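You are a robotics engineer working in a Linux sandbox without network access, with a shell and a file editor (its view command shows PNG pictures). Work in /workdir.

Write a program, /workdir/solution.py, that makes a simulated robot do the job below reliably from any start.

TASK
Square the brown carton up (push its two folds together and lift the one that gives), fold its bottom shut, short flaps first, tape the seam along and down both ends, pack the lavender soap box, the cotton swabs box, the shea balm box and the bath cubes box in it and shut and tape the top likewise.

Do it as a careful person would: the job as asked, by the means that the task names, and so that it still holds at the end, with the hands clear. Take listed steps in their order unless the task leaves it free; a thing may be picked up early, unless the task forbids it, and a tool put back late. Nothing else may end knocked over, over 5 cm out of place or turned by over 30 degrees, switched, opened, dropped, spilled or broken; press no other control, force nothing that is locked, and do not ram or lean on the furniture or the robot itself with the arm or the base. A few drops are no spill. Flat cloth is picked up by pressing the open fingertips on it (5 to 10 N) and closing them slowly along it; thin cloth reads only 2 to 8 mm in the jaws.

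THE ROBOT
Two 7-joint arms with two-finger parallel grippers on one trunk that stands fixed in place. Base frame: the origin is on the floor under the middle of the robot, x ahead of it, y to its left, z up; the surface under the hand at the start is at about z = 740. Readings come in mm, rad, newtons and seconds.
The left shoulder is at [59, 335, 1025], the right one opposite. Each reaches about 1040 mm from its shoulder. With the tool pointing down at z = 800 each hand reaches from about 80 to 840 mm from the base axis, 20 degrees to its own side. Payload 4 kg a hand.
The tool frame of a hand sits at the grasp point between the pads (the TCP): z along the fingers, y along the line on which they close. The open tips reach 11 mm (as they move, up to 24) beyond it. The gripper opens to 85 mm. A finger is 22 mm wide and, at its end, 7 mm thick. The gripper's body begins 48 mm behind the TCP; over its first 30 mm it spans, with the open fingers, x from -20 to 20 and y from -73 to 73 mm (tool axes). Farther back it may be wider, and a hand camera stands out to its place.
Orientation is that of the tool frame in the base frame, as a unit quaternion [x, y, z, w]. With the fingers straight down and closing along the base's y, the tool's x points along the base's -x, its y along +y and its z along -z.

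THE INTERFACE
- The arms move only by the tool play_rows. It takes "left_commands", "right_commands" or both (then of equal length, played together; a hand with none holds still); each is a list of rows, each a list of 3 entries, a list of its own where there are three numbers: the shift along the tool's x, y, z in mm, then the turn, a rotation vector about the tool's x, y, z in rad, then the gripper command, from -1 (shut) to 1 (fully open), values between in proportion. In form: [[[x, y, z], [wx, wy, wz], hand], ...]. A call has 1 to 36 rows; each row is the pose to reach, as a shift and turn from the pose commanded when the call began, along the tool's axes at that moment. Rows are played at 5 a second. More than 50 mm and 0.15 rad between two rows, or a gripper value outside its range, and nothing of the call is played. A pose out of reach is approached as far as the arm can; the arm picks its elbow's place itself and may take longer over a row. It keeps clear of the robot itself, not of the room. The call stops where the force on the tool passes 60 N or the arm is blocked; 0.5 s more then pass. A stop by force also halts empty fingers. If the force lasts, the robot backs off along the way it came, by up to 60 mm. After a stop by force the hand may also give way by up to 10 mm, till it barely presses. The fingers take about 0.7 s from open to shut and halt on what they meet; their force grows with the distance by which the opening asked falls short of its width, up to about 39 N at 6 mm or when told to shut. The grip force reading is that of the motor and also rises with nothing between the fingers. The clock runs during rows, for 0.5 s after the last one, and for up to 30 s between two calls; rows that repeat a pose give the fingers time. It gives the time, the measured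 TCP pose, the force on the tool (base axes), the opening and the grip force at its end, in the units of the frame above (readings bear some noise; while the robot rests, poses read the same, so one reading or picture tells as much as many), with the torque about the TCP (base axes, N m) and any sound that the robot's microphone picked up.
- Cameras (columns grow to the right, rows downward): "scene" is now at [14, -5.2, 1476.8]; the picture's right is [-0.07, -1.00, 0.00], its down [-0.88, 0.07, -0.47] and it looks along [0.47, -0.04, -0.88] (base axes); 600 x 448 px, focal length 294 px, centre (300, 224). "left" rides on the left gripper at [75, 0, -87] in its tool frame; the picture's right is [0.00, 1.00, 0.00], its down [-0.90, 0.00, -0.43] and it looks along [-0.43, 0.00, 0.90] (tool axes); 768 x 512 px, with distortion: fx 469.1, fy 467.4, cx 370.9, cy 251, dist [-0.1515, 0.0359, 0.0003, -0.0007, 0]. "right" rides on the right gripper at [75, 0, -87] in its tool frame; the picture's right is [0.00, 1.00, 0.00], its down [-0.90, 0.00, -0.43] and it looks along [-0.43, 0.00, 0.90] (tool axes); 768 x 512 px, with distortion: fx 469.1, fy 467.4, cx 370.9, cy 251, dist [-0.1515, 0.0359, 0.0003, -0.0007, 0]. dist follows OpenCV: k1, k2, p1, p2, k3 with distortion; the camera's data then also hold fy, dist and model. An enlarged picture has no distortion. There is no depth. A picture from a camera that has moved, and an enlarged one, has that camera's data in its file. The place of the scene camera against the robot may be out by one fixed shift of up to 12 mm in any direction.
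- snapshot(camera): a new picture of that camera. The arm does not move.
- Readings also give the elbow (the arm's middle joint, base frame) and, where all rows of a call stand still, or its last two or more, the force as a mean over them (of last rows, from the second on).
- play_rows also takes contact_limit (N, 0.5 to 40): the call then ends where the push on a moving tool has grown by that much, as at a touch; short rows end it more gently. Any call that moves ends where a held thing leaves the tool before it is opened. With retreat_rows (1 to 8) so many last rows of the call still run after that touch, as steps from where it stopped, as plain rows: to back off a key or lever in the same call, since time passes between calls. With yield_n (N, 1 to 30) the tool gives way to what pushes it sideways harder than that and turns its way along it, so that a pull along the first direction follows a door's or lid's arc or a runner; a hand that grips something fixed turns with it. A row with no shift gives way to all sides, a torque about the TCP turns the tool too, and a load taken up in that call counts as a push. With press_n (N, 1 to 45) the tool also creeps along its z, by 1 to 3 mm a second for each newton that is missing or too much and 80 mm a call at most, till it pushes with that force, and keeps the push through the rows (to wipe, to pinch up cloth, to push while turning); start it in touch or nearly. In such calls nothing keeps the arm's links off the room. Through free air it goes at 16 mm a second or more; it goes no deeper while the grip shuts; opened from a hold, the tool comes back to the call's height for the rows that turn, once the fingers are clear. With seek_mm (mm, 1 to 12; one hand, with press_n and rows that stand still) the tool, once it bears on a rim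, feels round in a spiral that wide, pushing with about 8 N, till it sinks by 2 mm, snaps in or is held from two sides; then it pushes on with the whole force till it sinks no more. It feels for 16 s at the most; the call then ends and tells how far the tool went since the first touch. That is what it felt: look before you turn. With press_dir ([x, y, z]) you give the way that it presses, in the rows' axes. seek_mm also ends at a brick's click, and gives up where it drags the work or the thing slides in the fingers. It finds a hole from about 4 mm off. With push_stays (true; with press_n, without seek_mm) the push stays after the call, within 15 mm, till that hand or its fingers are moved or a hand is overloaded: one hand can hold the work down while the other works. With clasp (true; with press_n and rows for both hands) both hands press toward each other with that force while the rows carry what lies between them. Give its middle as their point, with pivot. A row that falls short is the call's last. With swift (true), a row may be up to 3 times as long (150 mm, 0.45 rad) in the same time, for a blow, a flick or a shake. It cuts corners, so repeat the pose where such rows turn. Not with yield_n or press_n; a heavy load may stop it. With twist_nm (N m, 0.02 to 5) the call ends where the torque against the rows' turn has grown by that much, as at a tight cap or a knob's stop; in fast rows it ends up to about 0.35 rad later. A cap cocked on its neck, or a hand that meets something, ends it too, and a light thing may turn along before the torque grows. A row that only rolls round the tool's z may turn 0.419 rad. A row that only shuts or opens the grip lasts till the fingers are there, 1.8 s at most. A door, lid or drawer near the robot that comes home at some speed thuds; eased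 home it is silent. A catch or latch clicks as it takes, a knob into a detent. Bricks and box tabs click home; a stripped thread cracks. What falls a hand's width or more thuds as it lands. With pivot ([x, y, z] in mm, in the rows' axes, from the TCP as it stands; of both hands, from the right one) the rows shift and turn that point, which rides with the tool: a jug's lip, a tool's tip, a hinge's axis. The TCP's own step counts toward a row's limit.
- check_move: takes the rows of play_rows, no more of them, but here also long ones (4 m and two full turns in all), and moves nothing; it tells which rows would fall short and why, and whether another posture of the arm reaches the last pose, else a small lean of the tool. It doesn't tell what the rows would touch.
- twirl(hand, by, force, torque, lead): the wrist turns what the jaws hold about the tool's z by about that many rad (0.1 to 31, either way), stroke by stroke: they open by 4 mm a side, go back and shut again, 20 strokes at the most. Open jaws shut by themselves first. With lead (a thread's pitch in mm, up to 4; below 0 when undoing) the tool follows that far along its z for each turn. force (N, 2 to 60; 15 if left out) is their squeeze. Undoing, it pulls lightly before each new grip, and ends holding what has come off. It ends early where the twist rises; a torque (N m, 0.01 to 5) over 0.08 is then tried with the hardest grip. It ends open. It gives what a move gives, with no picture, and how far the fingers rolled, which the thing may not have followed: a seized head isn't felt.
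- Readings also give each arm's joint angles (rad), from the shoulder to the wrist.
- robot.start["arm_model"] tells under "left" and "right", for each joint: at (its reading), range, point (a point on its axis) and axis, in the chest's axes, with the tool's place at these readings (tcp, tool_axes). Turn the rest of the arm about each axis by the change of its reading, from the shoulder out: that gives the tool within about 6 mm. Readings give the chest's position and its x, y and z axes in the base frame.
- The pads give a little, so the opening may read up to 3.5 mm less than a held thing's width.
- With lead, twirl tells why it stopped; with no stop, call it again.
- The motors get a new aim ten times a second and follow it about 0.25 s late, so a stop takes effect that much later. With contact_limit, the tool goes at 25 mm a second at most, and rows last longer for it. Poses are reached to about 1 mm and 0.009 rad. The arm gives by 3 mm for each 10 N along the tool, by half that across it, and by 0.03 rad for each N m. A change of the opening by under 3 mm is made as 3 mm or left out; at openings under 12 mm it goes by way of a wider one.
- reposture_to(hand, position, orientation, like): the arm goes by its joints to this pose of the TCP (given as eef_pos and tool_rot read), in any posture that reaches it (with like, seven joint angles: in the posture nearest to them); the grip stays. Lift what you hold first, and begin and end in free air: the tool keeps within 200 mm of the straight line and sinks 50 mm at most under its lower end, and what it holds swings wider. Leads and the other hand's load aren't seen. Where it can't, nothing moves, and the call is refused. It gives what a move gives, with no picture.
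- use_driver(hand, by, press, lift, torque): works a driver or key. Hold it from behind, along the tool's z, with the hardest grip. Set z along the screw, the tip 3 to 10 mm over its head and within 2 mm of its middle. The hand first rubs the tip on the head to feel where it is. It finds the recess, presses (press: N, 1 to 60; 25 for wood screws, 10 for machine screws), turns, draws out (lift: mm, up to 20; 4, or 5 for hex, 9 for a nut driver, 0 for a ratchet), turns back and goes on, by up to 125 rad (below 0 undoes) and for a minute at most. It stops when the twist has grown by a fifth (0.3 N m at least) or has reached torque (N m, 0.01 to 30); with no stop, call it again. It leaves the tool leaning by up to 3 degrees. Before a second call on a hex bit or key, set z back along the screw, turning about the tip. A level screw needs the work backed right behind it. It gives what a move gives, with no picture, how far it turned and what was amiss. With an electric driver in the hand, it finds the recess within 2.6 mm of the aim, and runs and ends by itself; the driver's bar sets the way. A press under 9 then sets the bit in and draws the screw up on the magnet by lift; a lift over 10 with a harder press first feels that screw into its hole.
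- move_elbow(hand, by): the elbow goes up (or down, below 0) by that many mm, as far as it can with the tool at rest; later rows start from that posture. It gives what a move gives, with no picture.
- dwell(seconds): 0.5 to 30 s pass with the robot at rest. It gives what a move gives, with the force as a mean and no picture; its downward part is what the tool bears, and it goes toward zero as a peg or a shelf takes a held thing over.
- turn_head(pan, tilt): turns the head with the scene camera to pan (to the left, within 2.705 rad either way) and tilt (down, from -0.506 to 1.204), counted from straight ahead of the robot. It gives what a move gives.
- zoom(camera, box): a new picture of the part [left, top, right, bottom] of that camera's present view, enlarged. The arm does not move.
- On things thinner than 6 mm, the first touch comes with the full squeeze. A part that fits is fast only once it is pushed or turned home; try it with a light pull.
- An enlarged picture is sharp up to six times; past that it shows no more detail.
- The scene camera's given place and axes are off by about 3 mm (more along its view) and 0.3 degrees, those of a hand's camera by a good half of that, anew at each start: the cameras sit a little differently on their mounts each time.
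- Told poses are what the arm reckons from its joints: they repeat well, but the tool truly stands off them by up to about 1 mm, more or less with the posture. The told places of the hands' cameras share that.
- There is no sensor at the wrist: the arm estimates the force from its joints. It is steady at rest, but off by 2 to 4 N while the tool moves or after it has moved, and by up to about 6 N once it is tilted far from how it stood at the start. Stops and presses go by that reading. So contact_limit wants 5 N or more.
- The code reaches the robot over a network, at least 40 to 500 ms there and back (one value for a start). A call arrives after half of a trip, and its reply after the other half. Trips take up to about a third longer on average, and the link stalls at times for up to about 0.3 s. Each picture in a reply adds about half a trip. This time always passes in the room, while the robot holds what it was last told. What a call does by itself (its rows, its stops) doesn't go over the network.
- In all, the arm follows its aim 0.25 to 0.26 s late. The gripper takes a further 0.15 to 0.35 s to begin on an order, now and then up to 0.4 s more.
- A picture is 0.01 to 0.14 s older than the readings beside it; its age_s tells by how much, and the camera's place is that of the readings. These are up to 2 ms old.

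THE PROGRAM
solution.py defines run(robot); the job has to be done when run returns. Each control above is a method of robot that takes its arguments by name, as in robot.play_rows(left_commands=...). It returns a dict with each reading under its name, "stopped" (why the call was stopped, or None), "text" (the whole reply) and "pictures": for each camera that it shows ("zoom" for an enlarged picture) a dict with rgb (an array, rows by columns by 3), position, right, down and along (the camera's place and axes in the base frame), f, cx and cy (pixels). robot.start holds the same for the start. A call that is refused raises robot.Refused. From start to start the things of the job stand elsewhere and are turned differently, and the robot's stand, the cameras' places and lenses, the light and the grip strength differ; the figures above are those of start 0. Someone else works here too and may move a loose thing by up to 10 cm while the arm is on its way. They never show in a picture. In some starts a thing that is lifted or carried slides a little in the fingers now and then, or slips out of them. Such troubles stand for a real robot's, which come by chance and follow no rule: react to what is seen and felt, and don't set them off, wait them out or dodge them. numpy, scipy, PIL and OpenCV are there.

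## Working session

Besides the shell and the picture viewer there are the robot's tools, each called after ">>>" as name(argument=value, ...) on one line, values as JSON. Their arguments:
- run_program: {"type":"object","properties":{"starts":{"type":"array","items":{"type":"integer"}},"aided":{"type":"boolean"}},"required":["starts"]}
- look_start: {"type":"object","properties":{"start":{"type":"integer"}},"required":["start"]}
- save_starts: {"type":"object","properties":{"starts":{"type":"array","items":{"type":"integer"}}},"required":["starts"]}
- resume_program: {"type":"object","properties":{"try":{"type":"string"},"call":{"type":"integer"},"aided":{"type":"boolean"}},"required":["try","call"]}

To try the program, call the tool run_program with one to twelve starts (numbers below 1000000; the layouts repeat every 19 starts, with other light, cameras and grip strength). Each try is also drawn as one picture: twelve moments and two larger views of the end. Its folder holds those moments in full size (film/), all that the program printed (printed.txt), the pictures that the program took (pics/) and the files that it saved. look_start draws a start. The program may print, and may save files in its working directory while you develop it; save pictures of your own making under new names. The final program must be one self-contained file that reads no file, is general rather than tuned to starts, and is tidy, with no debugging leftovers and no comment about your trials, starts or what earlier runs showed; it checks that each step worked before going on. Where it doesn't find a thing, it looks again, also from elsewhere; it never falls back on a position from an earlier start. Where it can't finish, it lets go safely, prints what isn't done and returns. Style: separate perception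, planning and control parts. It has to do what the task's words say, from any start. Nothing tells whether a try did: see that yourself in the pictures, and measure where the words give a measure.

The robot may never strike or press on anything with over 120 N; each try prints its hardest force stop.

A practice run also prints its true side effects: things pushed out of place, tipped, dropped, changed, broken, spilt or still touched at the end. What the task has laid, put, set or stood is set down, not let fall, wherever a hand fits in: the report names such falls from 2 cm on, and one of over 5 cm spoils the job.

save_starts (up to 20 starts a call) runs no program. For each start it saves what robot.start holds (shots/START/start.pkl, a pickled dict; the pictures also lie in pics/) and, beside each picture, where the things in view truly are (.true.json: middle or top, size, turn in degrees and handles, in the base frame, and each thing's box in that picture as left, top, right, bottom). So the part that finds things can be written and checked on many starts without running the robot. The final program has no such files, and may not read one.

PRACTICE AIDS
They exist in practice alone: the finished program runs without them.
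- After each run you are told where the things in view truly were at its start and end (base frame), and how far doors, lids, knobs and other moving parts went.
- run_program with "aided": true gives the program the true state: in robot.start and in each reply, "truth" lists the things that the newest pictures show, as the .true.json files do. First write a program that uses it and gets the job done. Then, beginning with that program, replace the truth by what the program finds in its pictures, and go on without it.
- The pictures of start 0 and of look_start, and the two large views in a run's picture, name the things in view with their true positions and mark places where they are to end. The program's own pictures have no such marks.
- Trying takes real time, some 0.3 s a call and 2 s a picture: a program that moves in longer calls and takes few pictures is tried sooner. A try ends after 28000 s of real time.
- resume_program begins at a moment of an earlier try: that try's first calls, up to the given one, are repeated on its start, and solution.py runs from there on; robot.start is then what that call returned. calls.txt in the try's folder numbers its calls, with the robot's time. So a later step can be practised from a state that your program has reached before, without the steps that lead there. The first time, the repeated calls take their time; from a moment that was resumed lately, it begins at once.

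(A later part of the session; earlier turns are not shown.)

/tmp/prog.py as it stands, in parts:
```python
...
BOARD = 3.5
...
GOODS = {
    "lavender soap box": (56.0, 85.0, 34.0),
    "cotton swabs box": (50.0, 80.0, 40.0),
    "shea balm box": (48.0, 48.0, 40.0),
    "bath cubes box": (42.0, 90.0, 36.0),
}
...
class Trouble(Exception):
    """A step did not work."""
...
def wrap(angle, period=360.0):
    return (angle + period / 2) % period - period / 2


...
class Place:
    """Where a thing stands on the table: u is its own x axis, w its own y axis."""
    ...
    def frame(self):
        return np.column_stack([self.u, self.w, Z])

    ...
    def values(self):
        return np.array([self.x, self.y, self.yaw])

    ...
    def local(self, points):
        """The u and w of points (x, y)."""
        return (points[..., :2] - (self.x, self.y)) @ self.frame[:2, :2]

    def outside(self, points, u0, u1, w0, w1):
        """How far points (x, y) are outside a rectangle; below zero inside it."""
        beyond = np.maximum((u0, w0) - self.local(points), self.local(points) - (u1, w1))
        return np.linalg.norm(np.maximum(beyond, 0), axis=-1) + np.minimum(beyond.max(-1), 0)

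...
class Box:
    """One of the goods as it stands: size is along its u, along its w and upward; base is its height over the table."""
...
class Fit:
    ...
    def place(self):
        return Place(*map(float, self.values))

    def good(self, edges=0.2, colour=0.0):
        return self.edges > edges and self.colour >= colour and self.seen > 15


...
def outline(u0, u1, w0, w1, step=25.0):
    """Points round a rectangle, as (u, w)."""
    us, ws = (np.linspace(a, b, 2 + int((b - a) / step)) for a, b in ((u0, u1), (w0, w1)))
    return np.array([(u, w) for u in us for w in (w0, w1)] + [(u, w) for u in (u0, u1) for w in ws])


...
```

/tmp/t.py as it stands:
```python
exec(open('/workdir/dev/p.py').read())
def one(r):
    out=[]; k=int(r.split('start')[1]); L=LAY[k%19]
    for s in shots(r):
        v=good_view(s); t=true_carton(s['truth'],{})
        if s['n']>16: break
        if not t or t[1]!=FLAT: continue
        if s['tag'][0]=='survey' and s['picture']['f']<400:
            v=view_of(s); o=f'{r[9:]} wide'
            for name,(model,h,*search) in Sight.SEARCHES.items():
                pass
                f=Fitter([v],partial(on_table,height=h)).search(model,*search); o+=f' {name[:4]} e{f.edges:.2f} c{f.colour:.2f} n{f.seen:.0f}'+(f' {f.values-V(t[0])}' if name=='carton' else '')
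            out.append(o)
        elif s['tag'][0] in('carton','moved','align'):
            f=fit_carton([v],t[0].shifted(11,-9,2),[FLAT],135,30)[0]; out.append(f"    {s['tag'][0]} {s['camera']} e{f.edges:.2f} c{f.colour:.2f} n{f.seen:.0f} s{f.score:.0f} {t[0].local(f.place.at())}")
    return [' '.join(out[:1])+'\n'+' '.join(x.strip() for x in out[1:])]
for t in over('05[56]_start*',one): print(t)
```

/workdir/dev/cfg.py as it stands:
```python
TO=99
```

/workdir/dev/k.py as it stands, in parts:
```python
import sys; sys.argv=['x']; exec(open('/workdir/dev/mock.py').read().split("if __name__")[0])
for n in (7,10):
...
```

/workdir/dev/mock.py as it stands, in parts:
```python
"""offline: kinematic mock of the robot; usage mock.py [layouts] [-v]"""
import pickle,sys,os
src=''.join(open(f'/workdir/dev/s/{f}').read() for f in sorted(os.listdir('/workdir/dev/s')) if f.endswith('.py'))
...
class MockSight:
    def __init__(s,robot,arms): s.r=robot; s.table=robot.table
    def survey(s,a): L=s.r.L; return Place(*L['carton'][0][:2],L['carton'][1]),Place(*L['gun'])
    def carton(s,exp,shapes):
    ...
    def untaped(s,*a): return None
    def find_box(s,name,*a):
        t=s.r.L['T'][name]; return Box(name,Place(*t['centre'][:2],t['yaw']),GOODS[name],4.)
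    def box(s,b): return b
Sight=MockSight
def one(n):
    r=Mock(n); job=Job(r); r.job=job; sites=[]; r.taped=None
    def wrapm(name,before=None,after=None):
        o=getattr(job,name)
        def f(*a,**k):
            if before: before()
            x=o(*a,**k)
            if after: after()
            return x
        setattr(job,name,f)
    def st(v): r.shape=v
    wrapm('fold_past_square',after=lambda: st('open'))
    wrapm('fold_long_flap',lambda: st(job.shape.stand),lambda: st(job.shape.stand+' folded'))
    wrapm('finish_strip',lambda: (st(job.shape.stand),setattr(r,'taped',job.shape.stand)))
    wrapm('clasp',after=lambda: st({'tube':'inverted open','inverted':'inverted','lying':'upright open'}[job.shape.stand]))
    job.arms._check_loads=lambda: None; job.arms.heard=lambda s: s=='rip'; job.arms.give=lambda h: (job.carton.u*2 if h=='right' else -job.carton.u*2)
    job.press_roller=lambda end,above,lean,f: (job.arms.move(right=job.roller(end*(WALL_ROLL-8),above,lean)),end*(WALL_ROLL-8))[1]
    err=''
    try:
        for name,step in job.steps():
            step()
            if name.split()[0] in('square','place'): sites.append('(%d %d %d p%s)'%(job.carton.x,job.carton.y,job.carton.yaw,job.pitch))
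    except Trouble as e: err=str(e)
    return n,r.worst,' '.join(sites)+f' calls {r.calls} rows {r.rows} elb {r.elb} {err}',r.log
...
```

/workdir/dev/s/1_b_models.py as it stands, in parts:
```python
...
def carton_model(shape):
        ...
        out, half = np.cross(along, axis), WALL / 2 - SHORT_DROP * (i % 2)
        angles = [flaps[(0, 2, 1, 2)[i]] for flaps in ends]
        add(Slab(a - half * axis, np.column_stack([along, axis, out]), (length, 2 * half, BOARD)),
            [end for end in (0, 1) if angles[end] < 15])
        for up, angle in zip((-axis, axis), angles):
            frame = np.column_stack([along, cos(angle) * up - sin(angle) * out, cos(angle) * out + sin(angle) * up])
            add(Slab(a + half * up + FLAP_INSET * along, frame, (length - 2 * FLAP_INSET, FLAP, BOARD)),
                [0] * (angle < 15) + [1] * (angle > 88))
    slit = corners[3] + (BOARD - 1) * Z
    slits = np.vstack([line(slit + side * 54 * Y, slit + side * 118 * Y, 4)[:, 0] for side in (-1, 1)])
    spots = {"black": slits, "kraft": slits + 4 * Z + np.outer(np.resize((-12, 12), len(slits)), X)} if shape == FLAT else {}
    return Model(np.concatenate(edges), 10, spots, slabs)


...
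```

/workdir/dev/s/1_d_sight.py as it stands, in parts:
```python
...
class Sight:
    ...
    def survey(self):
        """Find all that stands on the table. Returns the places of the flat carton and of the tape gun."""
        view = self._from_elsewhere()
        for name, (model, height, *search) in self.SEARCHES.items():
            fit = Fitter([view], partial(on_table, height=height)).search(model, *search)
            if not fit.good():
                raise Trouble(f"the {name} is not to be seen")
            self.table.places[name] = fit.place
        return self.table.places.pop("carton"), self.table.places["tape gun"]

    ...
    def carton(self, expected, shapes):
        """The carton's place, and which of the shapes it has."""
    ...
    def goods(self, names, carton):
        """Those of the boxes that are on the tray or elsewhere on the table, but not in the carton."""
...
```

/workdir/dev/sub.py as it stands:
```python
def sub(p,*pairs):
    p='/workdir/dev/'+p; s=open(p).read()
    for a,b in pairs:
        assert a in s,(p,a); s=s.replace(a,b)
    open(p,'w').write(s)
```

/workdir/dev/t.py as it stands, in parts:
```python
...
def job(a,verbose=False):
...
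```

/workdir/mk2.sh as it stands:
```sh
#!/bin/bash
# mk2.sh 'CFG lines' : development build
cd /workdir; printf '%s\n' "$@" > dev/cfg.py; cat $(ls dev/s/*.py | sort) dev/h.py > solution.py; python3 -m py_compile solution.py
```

```bash
cd /workdir; export OMP_NUM_THREADS=1; python3 - <<'E'
exec(open('dev/sub.py').read())
sub('s/1_b_models.py',('corners[3] + (BOARD - 1) * Z','corners[3] + BOARD * Z'),
('slits + 4 * Z + np.outer','slits + np.outer'))
sub('s/1_d_sight.py',('''            if not fit.good():
                raise Trouble(f"the {name} is not to be seen")''','''            if not fit.good(0.15):
                raise Trouble(f"the {name} is not to be seen")'''))
E
python3 /tmp/t.py | grep -v wide | cut -c1-230
python3 - <<'E'
import re
s=open('/workdir/dev/mock.py').read()
a=s.index('    def find_box('); b=s.index('Sight=MockSight')
s=s[:a]+'''    def goods(s,names,*a):
        T=s.r.L['T']; return {n:Box(n,Place(*T[n]['centre'][:2],T[n]['yaw']),GOODS[n],4.) for n in names if n in T}
    def box(s,b,*a): return b
    def packed_box(s,b,*a): return b
'''+s[b:]
s=s.replace('def survey(s,a):','def survey(s):')
s=s.replace("    job.arms._check_loads=","""    bg=job.planner.box_grip; grips={}
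    def bg2(box,others,carton):
        t0=time.time(); t,p=bg(box,others,carton); H=np.vstack([outline(-73,73,-20,20),outline(-47,47,-40,76),outline(-18,18,-52,96)])
        grips[box.name[:2]]='%d/%d/%d/c%d'%(wrap(t.place.yaw+90),t.place.local(p.p)[1],p.gap-t.size[0],carton.outside(p.p[:2]+H@t.place.frame[:2,:2].T,-113.5,113.5,-78.5,78.5).min()); return t,p
    job.planner.box_grip=bg2
    job.arms._check_loads=""").replace("{err}'","{err} {list(grips.values())}'").replace('import pickle,sys,os','import pickle,sys,os,time')
open('/workdir/dev/mock.py','w').write(s)
E
time python3 dev/mock.py 2>&1 | cut -c1-220 | tail -70
```

```text
carton scene e0.49 c0.54 n134 s42 [-0.5 -0.3] align scene e0.49 c0.68 n134 s50 [-0.8 -0.4] align left e0.37 c1.00 n45 s11 [-0.5 -0.3] align right e0.57 c1.00 n64 s24 [-0.1 -0.4] moved scene e0.48 c0.74 n103 s41 [-0.3 -0.3]
carton scene e0.50 c0.51 n140 s43 [ 0.  -0.3] align scene e0.45 c0.68 n118 s39 [-0.1 -0.6] align left e0.42 c1.00 n45 s11 [-0.7 -1.3] align right e0.50 c1.00 n65 s20 [-0.8 -1. ]
carton scene e0.49 c0.61 n139 s48 [-0.9 -0.4] align scene e0.48 c0.78 n139 s58 [-0.9 -0.4] align left e0.38 c1.00 n45 s8 [ 0.7 -0.3] align right e0.51 c1.00 n66 s21 [-1.3 -0.6]
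carton scene e0.46 c0.73 n140 s52 [-0.7  0.2] align scene e0.45 c0.93 n137 s63 [-0.7  0.2] align left e0.39 c1.00 n45 s9 [-1.   0.4] align right e0.45 c1.00 n64 s17 [-1.3 -0.8] moved scene e0.50 c0.95 n103 s57 [-0.7  0. ]
carton scene e0.47 c0.58 n136 s42 [ 1.  -0.5] align scene e0.43 c0.75 n133 s47 [ 0.8 -0.5] align left e0.19 c1.00 n45 s8 [ -10.5 -103.6] align right e0.48 c1.00 n65 s19 [ 0.5 -0.2] moved scene e0.44 c0.70 n95 s29 [ 1.  -0.5]
carton scene e0.47 c0.57 n140 s42 [-0.6 -0.3] align scene e0.48 c0.74 n135 s53 [-0.7 -0.3] align left e0.21 c1.00 n46 s9 [-9.2 -1. ] align right e0.43 c1.00 n65 s16 [-1.5  1.1] moved scene e0.47 c0.81 n97 s39 [-0.5 -0.2]
carton scene e0.49 c0.68 n133 s50 [-0.8  0.8] align scene e0.50 c0.84 n120 s56 [-1.1  0.9] align left e0.40 c1.00 n45 s10 [0.1 0.1] align right e0.46 c1.00 n66 s18 [-0.2  0.6] moved scene e0.48 c0.72 n97 s35 [-1.   1.1]
carton scene e0.48 c0.74 n135 s53 [-0.   0.7] align scene e0.47 c0.90 n135 s62 [-0.   0.7] align left e0.44 c1.00 n45 s12 [-1.2  0.6] align right e0.38 c1.00 n67 s13 [5.3 1.4] moved scene e0.48 c0.93 n96 s42 [-0.1  0.4]
carton scene e0.40 c0.86 n138 s51 [0.4 0.2] align scene e0.39 c0.77 n138 s44 [0.4 0.2] align left e0.19 c1.00 n45 s7 [-6.1 -1.1] align right e0.52 c1.00 n65 s21 [-0.9 -0.4]
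carton scene e0.48 c0.60 n140 s46 [-0.1 -0.6] align scene e0.44 c0.75 n124 s43 [-0.  -0.9] align left e0.44 c1.00 n45 s11 [ 0.3 -0.2] align right e0.42 c1.00 n65 s15 [-3.1 -2.2] moved scene e0.46 c0.65 n92 s29 [-0.  -0.9]


carton scene e0.47 c0.53 n136 s38 [0.9 0.2] align scene e0.47 c0.74 n124 s47 [0.9 0.2] align left e0.19 c1.00 n46 s8 [ -6.6 -60.3] align right e0.56 c1.00 n65 s24 [ 6.4 -0.3] moved scene e0.46 c0.56 n97 s27 [0.9 0.2]
0 (500 -150 -90 p40) (470 -120 -140 p40) (470 -210 -96 p40) (480 -110 -140 p40) calls 244 rows 2435 elb 8  ['-56/6/22/c19', '-56/6/22/c146', '-56/6/22/c108', '-56/6/22/c70']
1 (490 -140 -90 p40) (450 -120 -140 p40) (480 -180 -90 p40) (440 -140 -135 p40) calls 244 rows 2510 elb 10  ['-120/6/22/c118', '-120/6/22/c139', '-30/6/22/c53', '-120/6/22/c188']
2 (450 -200 -96 p40) (450 -90 -140 p40) (480 -160 -96 p40) (440 -120 -135 p40) calls 244 rows 2469 elb 12  ['-16/5/22/c65', '-16/6/22/c180', '-16/5/22/c155', '-16/6/22/c97']
3 (490 -140 -90 p40) (460 -90 -145 p40) (500 -120 -90 p40) (460 -120 -140 p40) calls 244 rows 2456 elb 7  ['-61/5/22/c72', '-61/5/22/c230', '-61/6/22/c133', '-61/5/22/c189']
4 (370 -200 -96 p20) (390 -160 -130 p20) (380 -230 -96 p30) (390 -160 -125 p30) calls 244 rows 2502 elb 15  ['-95/6/22/c157', '85/6/22/c63', '-5/6/22/c166', '-95/6/22/c44']
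5 (490 -170 -90 p40) (470 -100 -140 p40) (480 -180 -90 p40) (480 -100 -140 p40) calls 244 rows 2518 elb 4  ['73/5/22/c59', '-107/5/22/c144', '-17/6/22/c60', '-107/5/22/c132']
6 (470 -180 -90 p40) (450 -80 -140 p40) (490 -140 -90 p40) (460 -110 -140 p40) calls 244 rows 2458 elb 12  ['-5/5/22/c94', '-5/6/22/c152', '-5/5/22/c168', '-5/6/22/c64']
7 (420 -120 -90 p20) (400 -90 -130 p20) (420 -150 -90 p20) (360 -210 -125 p20) calls 248 rows 2498 elb 20  ['-26/5/22/c205', '-26/5/22/c312', '-26/5/22/c295', '-26/5/22/c228']
8 (400 -280 -96 p40) (460 -170 -140 p40) (450 -260 -96 p40) (450 -190 -140 p40) calls 244 rows 2466 elb 9  ['-86/5/22/c80', '-86/6/22/c139', '-86/5/22/c28', '-86/6/22/c186']
9 (480 -170 -90 p40) (440 -160 -140 p40) (440 -210 -96 p40) (460 -160 -140 p40) calls 244 rows 2428 elb 8  ['14/5/22/c125', '14/5/22/c111', '-76/5/22/c145', '14/5/22/c22']
10 (460 -110 -90 p30) (450 -80 -140 p30) (460 -120 -90 p30) (440 -110 -135 p30) calls 244 rows 2490 elb 15  ['-131/5/22/c156', '-131/5/22/c157', '-41/5/22/c216', '-131/5/22/c80']
11 (450 -200 -96 p40) (430 -180 -140 p40) (430 -230 -96 p40) (430 -190 -135 p40) calls 244 rows 2489 elb 13  ['6/6/22/c162', '6/6/22/c124', '-84/6/22/c187', '6/6/22/c60']
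12 (340 -200 -96 p20) (410 -180 -135 p20) (400 -260 -96 p40) (400 -200 -130 p40) calls 246 rows 2482 elb 16  ['44/6/22/c165', '44/6/22/c113', '-46/5/22/c175', '44/6/22/c50']
13 (480 -170 -90 p40) (440 -140 -140 p40) (440 -220 -96 p40) (460 -150 -140 p40) calls 244 rows 2426 elb 8  ['-22/5/22/c23', '-22/6/22/c120', '-22/6/22/c106', '-22/5/22/c39']
14 (500 -100 -90 p40) (450 -80 -140 p40) (490 -110 -90 p40) (470 -100 -140 p40) calls 244 rows 2453 elb 9  ['-8/6/22/c154', '-8/6/22/c189', '-8/6/22/c224', '-8/6/22/c99']
15 (480 -180 -90 p40) (450 -90 -140 p40) (460 -200 -90 p40) (460 -110 -140 p40) calls 244 rows 2451 elb 8  ['-74/6/22/c176', '-74/6/22/c39', '-74/6/22/c114', '-74/6/22/c119']
16 (520 -70 -96 p40) (450 -90 -140 p40) (490 -130 -90 p40) (470 -100 -140 p40) calls 244 rows 2456 elb 6  ['11/5/22/c169', '11/5/22/c60', '-79/6/22/c70', '11/5/22/c150']
17 (480 -240 -96 p40) (420 -180 -125 p40) (460 -280 -102 p40) (430 -200 -125 p40) calls 247 rows 2520 elb 9  ['-121/6/22/c126', '-121/5/22/c34', '-31/6/22/c162', '59/5/22/c52']
18 (500 -70 -90 p40) (460 -60 -145 p40) (490 -110 -90 p40) (430 -120 -135 p40) calls 244 rows 2499 elb 10  ['5/5/22/c175', '5/6/22/c165', '-85/6/22/c204', '5/6/22/c81']
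aside<square_up l j6 n=2 0.0558@12 L1745 lines 1745
aside<square_up r j6 n=2 0.0575@2 L1745 lines 1745
clasp<carry_shut r elbow in contact n=1 -1@11 L1844 lines 1844
clasp<quarter_turn l elbow in contact n=1 -1@7 L1849 lines 1849
finish_strip<tape l elbow in contact n=3 -1@6 L2089 lines 2089
finish_strip<tape r j6 n=2 0.0208@7 L2087 lines 2079 2087 2088 2089
fold_past_square<square_up l elbow in contact n=1 -1@12 L1818 lines 1818
fold_past_square<square_up l goods n=9 6.65@16 L1816 lines 1816
fold_short_flaps<fold_shut arms tip-link n=19 7.34@17 L1932 lines 1932
lift_fold<square_up l elbow in contact n=1 -1@12 L1811 lines 1811
lift_fold<square_up l goods n=9 6.65@16 L1811 lines 1811
lift_fold<square_up l j7 n=1 -0.000407@12 L1811 lines 1811
return_gun<tape r j4 n=1 0.0773@10 L2009 lines 2009 2010 2011
return_gun<tape r own n=1 -11.3@7 L2006 lines 2006
slide_flat<square_up r j4 n=1 0.0538@2 L1780 lines 1780 1781
start_strip<tape r elbow in contact n=1 -1@17 L2054 lines 2054
start_strip<tape r j6 n=1 0.0269@17 L2054 lines 2054 2058 2059 2060 2065
survey<survey l j1 n=1 0.0728@7 L1760 lines 1760
survey<survey l j7 n=1 0@3 L1760 lines 1760
take_gun<tape r j4 n=1 0.078@10 L1979 lines 1979 1981
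real	2m45.055s
user	5m9.878s
sys	0m0.169s
```

```bash
cd /workdir; ./mk2.sh TO=4 TRUE=False
```

```text
(no output)
```

>>> run_program(starts=[4,17,12], aided=true)

```text
start 4: the program ran to its end; ended at 173 s after 65 calls; force stops 0; side effects: none; picture: runs/057_start4/film.png
truly, at the start (base frame, mm): lavender soap box middle [507.0, 208.0, 761.0], turned 175.0 degrees; brown carton inside top [324.0, -202.0, 818.0], turned -61.0 degrees; cotton swabs box middle [405.0, 86.0, 764.0], turned 175.0 degrees; shea balm box middle [417.0, 216.0, 764.0], turned 175.0 degrees; bath cubes box middle [495.0, 78.0, 762.0], turned 175.0 degrees; brown carton back top flap middle [513.0, -269.0, 751.0], turned to 0.0 degrees (shut 90.0, open 0.0); brown carton back wall middle [435.0, -312.0, 751.0], turned to 178.0 degrees (shut 90.0, open 0.0); carton leaflet middle [694.0, -245.0, 873.0], turned -74.0 degrees; grey goods tray middle [456.0, 147.0, 746.0], turned 175.0 degrees; brown carton back bottom flap middle [357.0, -355.0, 751.0], turned to 0.0 degrees (shut 90.0, open 0.0); brown carton front top flap middle [441.0, -138.0, 742.0], turned to 0.0 degrees (shut 90.0, open 0.0); brown carton left top flap middle [420.0, -109.0, 748.0], turned to 0.0 degrees (shut 90.0, open 0.0); brown carton left wall middle [346.0, -150.0, 748.0], turned to 2.0 degrees (shut 90.0, open 0.0); brown carton front bottom flap middle [285.0, -224.0, 742.0], turned to 0.0 degrees (shut 90.0, open 0.0); red tape gun middle [394.0, -576.0, 769.0], turned 7.0 degrees; brown carton left bottom flap middle [272.0, -191.0, 748.0], turned to 0.0 degrees (shut 90.0, open 0.0)
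truly, at the end (base frame, mm): brown carton middle [334.0, -108.0, 866.0], turned -130.0 degrees; lavender soap box middle [507.0, 208.0, 761.0], turned 175.0 degrees; brown carton inside top [393.0, -157.0, 911.0], turned -130.0 degrees; cotton swabs box middle [405.0, 86.0, 764.0], turned 175.0 degrees; shea balm box middle [417.0, 216.0, 764.0], turned 175.0 degrees; bath cubes box middle [495.0, 78.0, 762.0], turned 175.0 degrees; red tape gun middle [394.0, -576.0, 769.0], turned 7.0 degrees; brown carton left bottom flap middle [462.0, -75.0, 951.0], turned to 0.0 degrees (shut 90.0, open 0.0); grey goods tray middle [456.0, 147.0, 746.0], turned 175.0 degrees; brown carton right bottom flap middle [318.0, -246.0, 951.0], turned to -0.0 degrees (shut 90.0, open 0.0); brown carton back bottom flap middle [446.0, -213.0, 955.0], turned to -0.2 degrees (shut 90.0, open 0.0); brown carton left wall middle [462.0, -75.0, 866.0], turned to 86.8 degrees (shut 90.0, open 0.0); brown carton right wall middle [318.0, -246.0, 866.0], turned to 86.8 degrees (shut 90.0, open 0.0); brown carton front bottom flap middle [334.0, -108.0, 955.0], turned to 1.3 degrees (shut 90.0, open 0.0); brown carton back wall middle [446.0, -213.0, 866.0], turned to 93.2 degrees (shut 90.0, open 0.0); brown carton left top flap middle [462.0, -75.0, 782.0], turned to 0.0 degrees (shut 90.0, open 0.0)
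truly, parts that move: brown carton back top flap turns from 90 (shut) to 0 (open) degrees: 0 at the start, 0 to 0.7 on the way, 0.7 at the end; brown carton back wall turns from 90 (shut) to 0 (open) degrees: 178 at the start, 45 to 178 on the way, 93.2 at the end; brown carton back bottom flap turns from 90 (shut) to 0 (open) degrees: 0 at the start, -0.3 to 0.1 on the way, -0.2 at the end; brown carton front top flap turns from 90 (shut) to 0 (open) degrees: 0 at the start, 0 to 0.3 on the way, 0.3 at the end; brown carton left top flap turns from 90 (shut) to 0 (open) degrees: 0 at the start, 0 to 0 on the way, 0 at the end; brown carton left wall turns from 90 (shut) to 0 (open) degrees: 2 at the start, 2 to 135 on the way, 86.8 at the end; brown carton front bottom flap turns from 90 (shut) to 0 (open) degrees: 0 at the start, 0 to 1.3 on the way, 1.3 at the end; brown carton left bottom flap turns from 90 (shut) to 0 (open) degrees: 0 at the start, 0 to 0 on the way, 0 at the end
7    > carton (356 -184 -61.3) tube 2 [0, 0, 0] err [-1.4 -7.8 -0.3] [e0.45 c0.67 n138 s46 [ 355.5 -183.5  -61.3] 0.2s]
s3=52 s4=65 212s real

start 17: the program ran to its end; ended at 165 s after 59 calls; force stops 0; side effects: none; picture: runs/057_start17/film.png
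truly, at the start (base frame, mm): brown carton middle [482.0, -231.0, 742.0], turned -73.0 degrees; lavender soap box middle [557.0, 128.0, 761.0], turned 149.0 degrees; brown carton inside top [439.0, -245.0, 818.0], turned -73.0 degrees; cotton swabs box middle [414.0, 62.0, 764.0], turned 149.0 degrees; shea balm box middle [480.0, 173.0, 764.0], turned 149.0 degrees; bath cubes box middle [491.0, 16.0, 762.0], turned 149.0 degrees; grey goods tray middle [486.0, 95.0, 746.0], turned 149.0 degrees; brown carton back wall middle [527.0, -374.0, 751.0], turned to 178.0 degrees (shut 90.0, open 0.0); brown carton back bottom flap middle [442.0, -401.0, 751.0], turned to 0.0 degrees (shut 90.0, open 0.0); brown carton back top flap middle [611.0, -348.0, 751.0], turned to 0.0 degrees (shut 90.0, open 0.0); brown carton front bottom flap middle [397.0, -258.0, 742.0], turned to 0.0 degrees (shut 90.0, open 0.0); brown carton left wall middle [471.0, -198.0, 748.0], turned to 2.0 degrees (shut 90.0, open 0.0); brown carton left bottom flap middle [390.0, -223.0, 748.0], turned to 0.0 degrees (shut 90.0, open 0.0); brown carton front top flap middle [566.0, -205.0, 742.0], turned to 0.0 degrees (shut 90.0, open 0.0); brown carton left top flap middle [552.0, -172.0, 748.0], turned to 0.0 degrees (shut 90.0, open 0.0); red tape gun middle [485.0, -652.0, 769.0], turned -15.0 degrees
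truly, at the end (base frame, mm): brown carton middle [342.0, -140.0, 866.0], turned -130.0 degrees; lavender soap box middle [557.0, 128.0, 761.0], turned 149.0 degrees; brown carton inside top [401.0, -189.0, 911.0], turned -130.0 degrees; cotton swabs box middle [414.0, 62.0, 764.0], turned 149.0 degrees; shea balm box middle [480.0, 173.0, 764.0], turned 149.0 degrees; bath cubes box middle [491.0, 16.0, 762.0], turned 149.0 degrees; brown carton right bottom flap middle [328.0, -275.0, 951.0], turned to -0.0 degrees (shut 90.0, open 0.0); brown carton back bottom flap middle [459.0, -240.0, 955.0], turned to -0.2 degrees (shut 90.0, open 0.0); red tape gun middle [485.0, -652.0, 769.0], turned -15.0 degrees; brown carton right wall middle [329.0, -275.0, 866.0], turned to 89.4 degrees (shut 90.0, open 0.0); grey goods tray middle [486.0, 95.0, 746.0], turned 149.0 degrees; brown carton back wall middle [459.0, -240.0, 866.0], turned to 90.6 degrees (shut 90.0, open 0.0); brown carton left bottom flap middle [472.0, -104.0, 951.0], turned to 0.0 degrees (shut 90.0, open 0.0); brown carton left wall middle [472.0, -104.0, 866.0], turned to 89.4 degrees (shut 90.0, open 0.0); brown carton right top flap middle [328.0, -275.0, 782.0], turned to -0.0 degrees (shut 90.0, open 0.0); brown carton front bottom flap middle [342.0, -140.0, 955.0], turned to 0.6 degrees (shut 90.0, open 0.0)
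truly, parts that move: brown carton back wall turns from 90 (shut) to 0 (open) degrees: 178 at the start, 45 to 178 on the way, 90.6 at the end; brown carton back bottom flap turns from 90 (shut) to 0 (open) degrees: 0 at the start, -0.2 to 0.1 on the way, -0.2 at the end; brown carton back top flap turns from 90 (shut) to 0 (open) degrees: 0 at the start, 0 to 1.2 on the way, 1.2 at the end; brown carton front bottom flap turns from 90 (shut) to 0 (open) degrees: 0 at the start, 0 to 0.6 on the way, 0.6 at the end; brown carton left wall turns from 90 (shut) to 0 (open) degrees: 2 at the start, 2 to 135 on the way, 89.4 at the end; brown carton left bottom flap turns from 90 (shut) to 0 (open) degrees: 0 at the start, 0 to 0 on the way, 0 at the end; brown carton front top flap turns from 90 (shut) to 0 (open) degrees: 0 at the start, 0 to 0.3 on the way, 0.3 at the end; brown carton left top flap turns from 90 (shut) to 0 (open) degrees: 0 at the start, 0 to 0 on the way, 0 at the end
6    > carton (475 -236 -72.6) tube 2 [0, 0, 0] err [ 3.  -8.2  0.4] [e0.46 c0.68 n133 s45 [ 475.  -236.2  -72.6] 0.2s]
s3=46 s4=59 204s real

start 12: the program ran to its end; ended at 188 s after 71 calls; force stops 0; side effects: none; picture: runs/057_start12/film.png
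truly, at the start (base frame, mm): brown carton middle [436.0, -191.0, 742.0], turned -91.0 degrees; lavender soap box middle [497.0, 135.0, 761.0], turned 134.0 degrees; brown carton inside top [391.0, -190.0, 818.0], turned -91.0 degrees; cotton swabs box middle [341.0, 109.0, 764.0], turned 134.0 degrees; shea balm box middle [435.0, 199.0, 764.0], turned 134.0 degrees; bath cubes box middle [403.0, 45.0, 762.0], turned 134.0 degrees; carton leaflet middle [693.0, -295.0, 873.0], turned -81.0 degrees; brown carton back top flap middle [521.0, -343.0, 751.0], turned to 0.0 degrees (shut 90.0, open 0.0); brown carton back wall middle [432.0, -341.0, 751.0], turned to 178.0 degrees (shut 90.0, open 0.0); brown carton front top flap middle [525.0, -193.0, 742.0], turned to 0.0 degrees (shut 90.0, open 0.0); grey goods tray middle [419.0, 122.0, 746.0], turned 134.0 degrees; brown carton back bottom flap middle [343.0, -339.0, 751.0], turned to 0.0 degrees (shut 90.0, open 0.0); brown carton left top flap middle [521.0, -158.0, 748.0], turned to 0.0 degrees (shut 90.0, open 0.0); red tape gun middle [381.0, -550.0, 769.0], turned -3.0 degrees; brown carton left wall middle [437.0, -156.0, 748.0], turned to 2.0 degrees (shut 90.0, open 0.0); brown carton front bottom flap middle [347.0, -189.0, 742.0], turned to 0.0 degrees (shut 90.0, open 0.0)
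truly, at the end (base frame, mm): brown carton middle [348.0, -134.0, 866.0], turned -135.0 degrees; lavender soap box middle [497.0, 135.0, 761.0], turned 134.0 degrees; brown carton inside top [402.0, -188.0, 911.0], turned -135.0 degrees; cotton swabs box middle [341.0, 109.0, 764.0], turned 134.0 degrees; shea balm box middle [435.0, 199.0, 764.0], turned 134.0 degrees; bath cubes box middle [403.0, 45.0, 762.0], turned 134.0 degrees; red tape gun middle [381.0, -550.0, 769.0], turned -3.0 degrees; brown carton back bottom flap middle [453.0, -246.0, 955.0], turned to -0.4 degrees (shut 90.0, open 0.0); brown carton right bottom flap middle [321.0, -269.0, 951.0], turned to -0.0 degrees (shut 90.0, open 0.0); grey goods tray middle [419.0, 122.0, 746.0], turned 134.0 degrees; brown carton right wall middle [322.0, -269.0, 866.0], turned to 88.1 degrees (shut 90.0, open 0.0); brown carton back wall middle [453.0, -246.0, 866.0], turned to 91.9 degrees (shut 90.0, open 0.0); brown carton left bottom flap middle [479.0, -111.0, 951.0], turned to 0.0 degrees (shut 90.0, open 0.0); brown carton front bottom flap middle [348.0, -134.0, 955.0], turned to 0.7 degrees (shut 90.0, open 0.0); brown carton left wall middle [479.0, -111.0, 866.0], turned to 88.1 degrees (shut 90.0, open 0.0); brown carton right top flap middle [321.0, -269.0, 782.0], turned to -0.0 degrees (shut 90.0, open 0.0)
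truly, parts that move: brown carton back top flap turns from 90 (shut) to 0 (open) degrees: 0 at the start, 0 to 0 on the way, 0 at the end; brown carton back wall turns from 90 (shut) to 0 (open) degrees: 178 at the start, 45 to 178 on the way, 91.9 at the end; brown carton front top flap turns from 90 (shut) to 0 (open) degrees: 0 at the start, 0 to 0.1 on the way, 0.1 at the end; brown carton back bottom flap turns from 90 (shut) to 0 (open) degrees: 0 at the start, -0.4 to 0 on the way, -0.4 at the end; brown carton left top flap turns from 90 (shut) to 0 (open) degrees: 0 at the start, 0 to 0 on the way, 0 at the end; brown carton left wall turns from 90 (shut) to 0 (open) degrees: 2 at the start, 2 to 135 on the way, 88.1 at the end; brown carton front bottom flap turns from 90 (shut) to 0 (open) degrees: 0 at the start, 0 to 0.7 on the way, 0.7 at the end; brown carton left bottom flap turns from 90 (shut) to 0 (open) degrees: 0 at the start, 0 to 0 on the way, 0 at the end
6    > carton (428 -187 -91.5) tube 2 [0, 0, 0] err [-3.9 -7.6 -0.5] [e0.36 c0.58 n136 s28 [ 428.5 -187.   -91.5] 0.2s]
s3=58 s4=71 240s real
```

```bash
cd /workdir; ls runs | tail -8; wc -l dev/s/*.py; cat mk2.sh; for s in 4 17 12; do echo == $s; grep '   >' runs/057_start$s/log.txt | cut -c1-220; done
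```

```text
056_start18
056_start2
056_start26
056_start4
056_start8
057_start12
057_start17
057_start4
   360 dev/s/0_base.py
   309 dev/s/1_a_view.py
   119 dev/s/1_b_models.py
    65 dev/s/1_c_find.py
   207 dev/s/1_d_sight.py
   382 dev/s/2_plan.py
   228 dev/s/3_control.py
   531 dev/s/4_job.py
  2201 total
#!/bin/bash
# mk2.sh 'CFG lines' : development build
cd /workdir; printf '%s\n' "$@" > dev/cfg.py; cat $(ls dev/s/*.py | sort) dev/h.py > solution.py; python3 -m py_compile solution.py
== 4
   > survey (354 -182 -61.1) (385 -578 6.7)   (385 -578 6.7) (446 141 -5.1) (592 -275 -74.2) (193 -154 -0.1)
   > carton (356 -184 -61.3) tube 2 [0, 0, 0] err [-1.4 -7.8 -0.3] [e0.45 c0.67 n138 s46 [ 355.5 -183.5  -61.3] 0.2s]
   > align (362 -180 -61.3) err [-0.7 -0.2 -0.3] [e0.48 c0.73 n106 s45 [ 362.2 -180.5  -61.3] 0.3s] [e0.37 c0.88 n105 s31 [ 362.8 -180.5  -61.4] 0.3s] [e0.48 c0.80 n138 s58 [5.8 4.  3.2] 0.2s] shift [5.8 4.  3.2]
   > carton_moved False  [e0.50 c0.69 n92 s34 [ 362.2 -180.2  -61.2] 0.2s]
   > carton (380 -200 -96.0) tube 2 [0, 0, 0] err [-0.4 -1.   0. ] [e0.49 c0.74 n118 s48 [ 380.  -199.5  -96. ] 0.2s]
   > carton (378 -221 -94.5) tube 87 [0, 0, 0] err [-0.7 -0.8 -0.1] [e0.45 c1.00 n192 s48 [ 378.2 -221.2  -94.5] 1.0s]
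   > carton_moved False  [e0.44 c1.00 n192 s47 [ 378.2 -221.2  -94.5] 0.4s]
   > carton (379 -199 -95.5) inverted 87 [0, 0, 0] err [-0.2 -0.8  0.1] [e0.35 c1.00 n203 s31 [ 379.2 -199.2  -95.5] 0.6s]
   > carton_moved False  [e0.34 c1.00 n201 s29 [ 380.2 -199.8  -96.2] 0.5s]
   > align (390 -160 -130.2) err [-0.  -0.4 -0.1] [e0.35 c1.00 n212 s32 [ 389.8 -160.2 -130.2] 0.5s] [e0.39 c1.00 n210 s41 [ 0.2 -1.  -3. ] 0.3s] shift [6.  3.  0.2]
== 17
   > survey (474 -234 -72.6) (479 -658 -15.5)   (479 -658 -15.5) (474 86 -30.4) (693 -227 -93.0) (294 -164 0.1)
   > carton (475 -236 -72.6) tube 2 [0, 0, 0] err [ 3.  -8.2  0.4] [e0.46 c0.68 n133 s45 [ 475.  -236.2  -72.6] 0.2s]
   > align (481 -232 -72.6) err [ 0.8 -0.9  0.4] [e0.42 c0.51 n110 s25 [ 481.5 -231.8  -72.7] 0.3s] [e0.40 c0.71 n105 s28 [ 481.2 -232.2  -72.6] 0.3s] [e0.48 c0.86 n133 s60 [4.8 5.2 3.2] 0.2s] shift [4.8 5.2 3.2]
   > carton_moved False  [e0.49 c0.72 n97 s35 [ 481.6 -232.   -72.6] 0.2s]
   > carton (472 -240 -95.8) tube 2 [0, 0, 0] err [0.7 0.1 0.2] [e0.51 c0.77 n127 s56 [ 472.  -239.8  -95.8] 0.2s]
   > carton (468 -267 -94.9) tube 90 [0, 0, 0] err [ 0.8 -0.4  0.1] [e0.45 c1.00 n190 s48 [ 468.5 -266.8  -94.9] 1.2s]
   > carton_moved False  [e0.44 c1.00 n190 s45 [ 468.8 -266.8  -94.9] 0.4s]
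   > carton (470 -240 -95.9) inverted 90 [0, 0, 0] err [ 0.3 -0.2 -0.3] [e0.35 c1.00 n207 s31 [ 469.8 -239.8  -95.9] 0.6s]
   > carton_moved False  [e0.35 c1.00 n205 s32 [ 469.8 -239.8  -95.9] 0.4s]
   > align (402 -191 -129.8) err [0.5 1.7 0.1] [e0.39 c1.00 n215 s41 [ 401.5 -191.  -129.8] 0.5s] [e0.33 c1.00 n187 s24 [ 1.2 -0.8 -0.5] 0.3s] shift [6.  4.5 2.8]
== 12
   > survey (430 -187 -91.6) (371 -542 -3.0)   (371 -542 -3.0) (408 121 -46.1) (579 -306 -80.6) (194 -174 -0.1)
   > carton (428 -187 -91.5) tube 2 [0, 0, 0] err [-3.9 -7.6 -0.5] [e0.36 c0.58 n136 s28 [ 428.5 -187.   -91.5] 0.2s]
   > align (436 -191 -91.3) err [ 0.2  0.  -0.3] [e0.41 c0.51 n107 s23 [ 436.  -191.   -91.4] 0.3s] [e0.44 c1.00 n106 s42 [ 436.  -191.5  -91.3] 0.3s] [e0.45 c0.66 n136 s44 [ 4.5 -2.5  8. ] 0.2s] shift [ 4.5 -2.5  8. ]
   > carton_moved False  [e0.42 c0.69 n95 s27 [ 436.  -191.2  -91.3] 0.2s]
   > carton (331 -200 -96.2) tube 2 [0, 0, 0] err [ 0.5  0.3 -0.2] [e0.46 c0.76 n111 s41 [ 331.2 -200.5  -96.2] 0.2s]
   > carton (327 -230 -95.2) tube 90 [0, 0, 0] err [-0.1  1.  -0.2] [e0.47 c1.00 n190 s51 [ 327.  -230.   -95.2] 1.0s]
   > carton_moved False  [e0.45 c1.00 n190 s48 [ 327.  -230.2  -95.3] 0.4s]
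   > carton (330 -200 -95.5) inverted 88 [0, 0, 0] err [0.2 0.3 0.1] [e0.38 c1.00 n230 s41 [ 330.2 -199.8  -95.5] 0.6s]
   > carton_moved False  [e0.38 c1.00 n226 s42 [ 330.5 -199.8  -95.6] 0.5s]
   > align (401 -190 -134.9) err [ 0.   0.4 -0.1] [e0.33 c1.00 n201 s27 [ 400.8 -190.2 -134.9] 0.6s] [e0.39 c1.00 n212 s40 [-1.5  0.2  2.2] 0.3s] shift [ 3.  -2.2 10.2]
```

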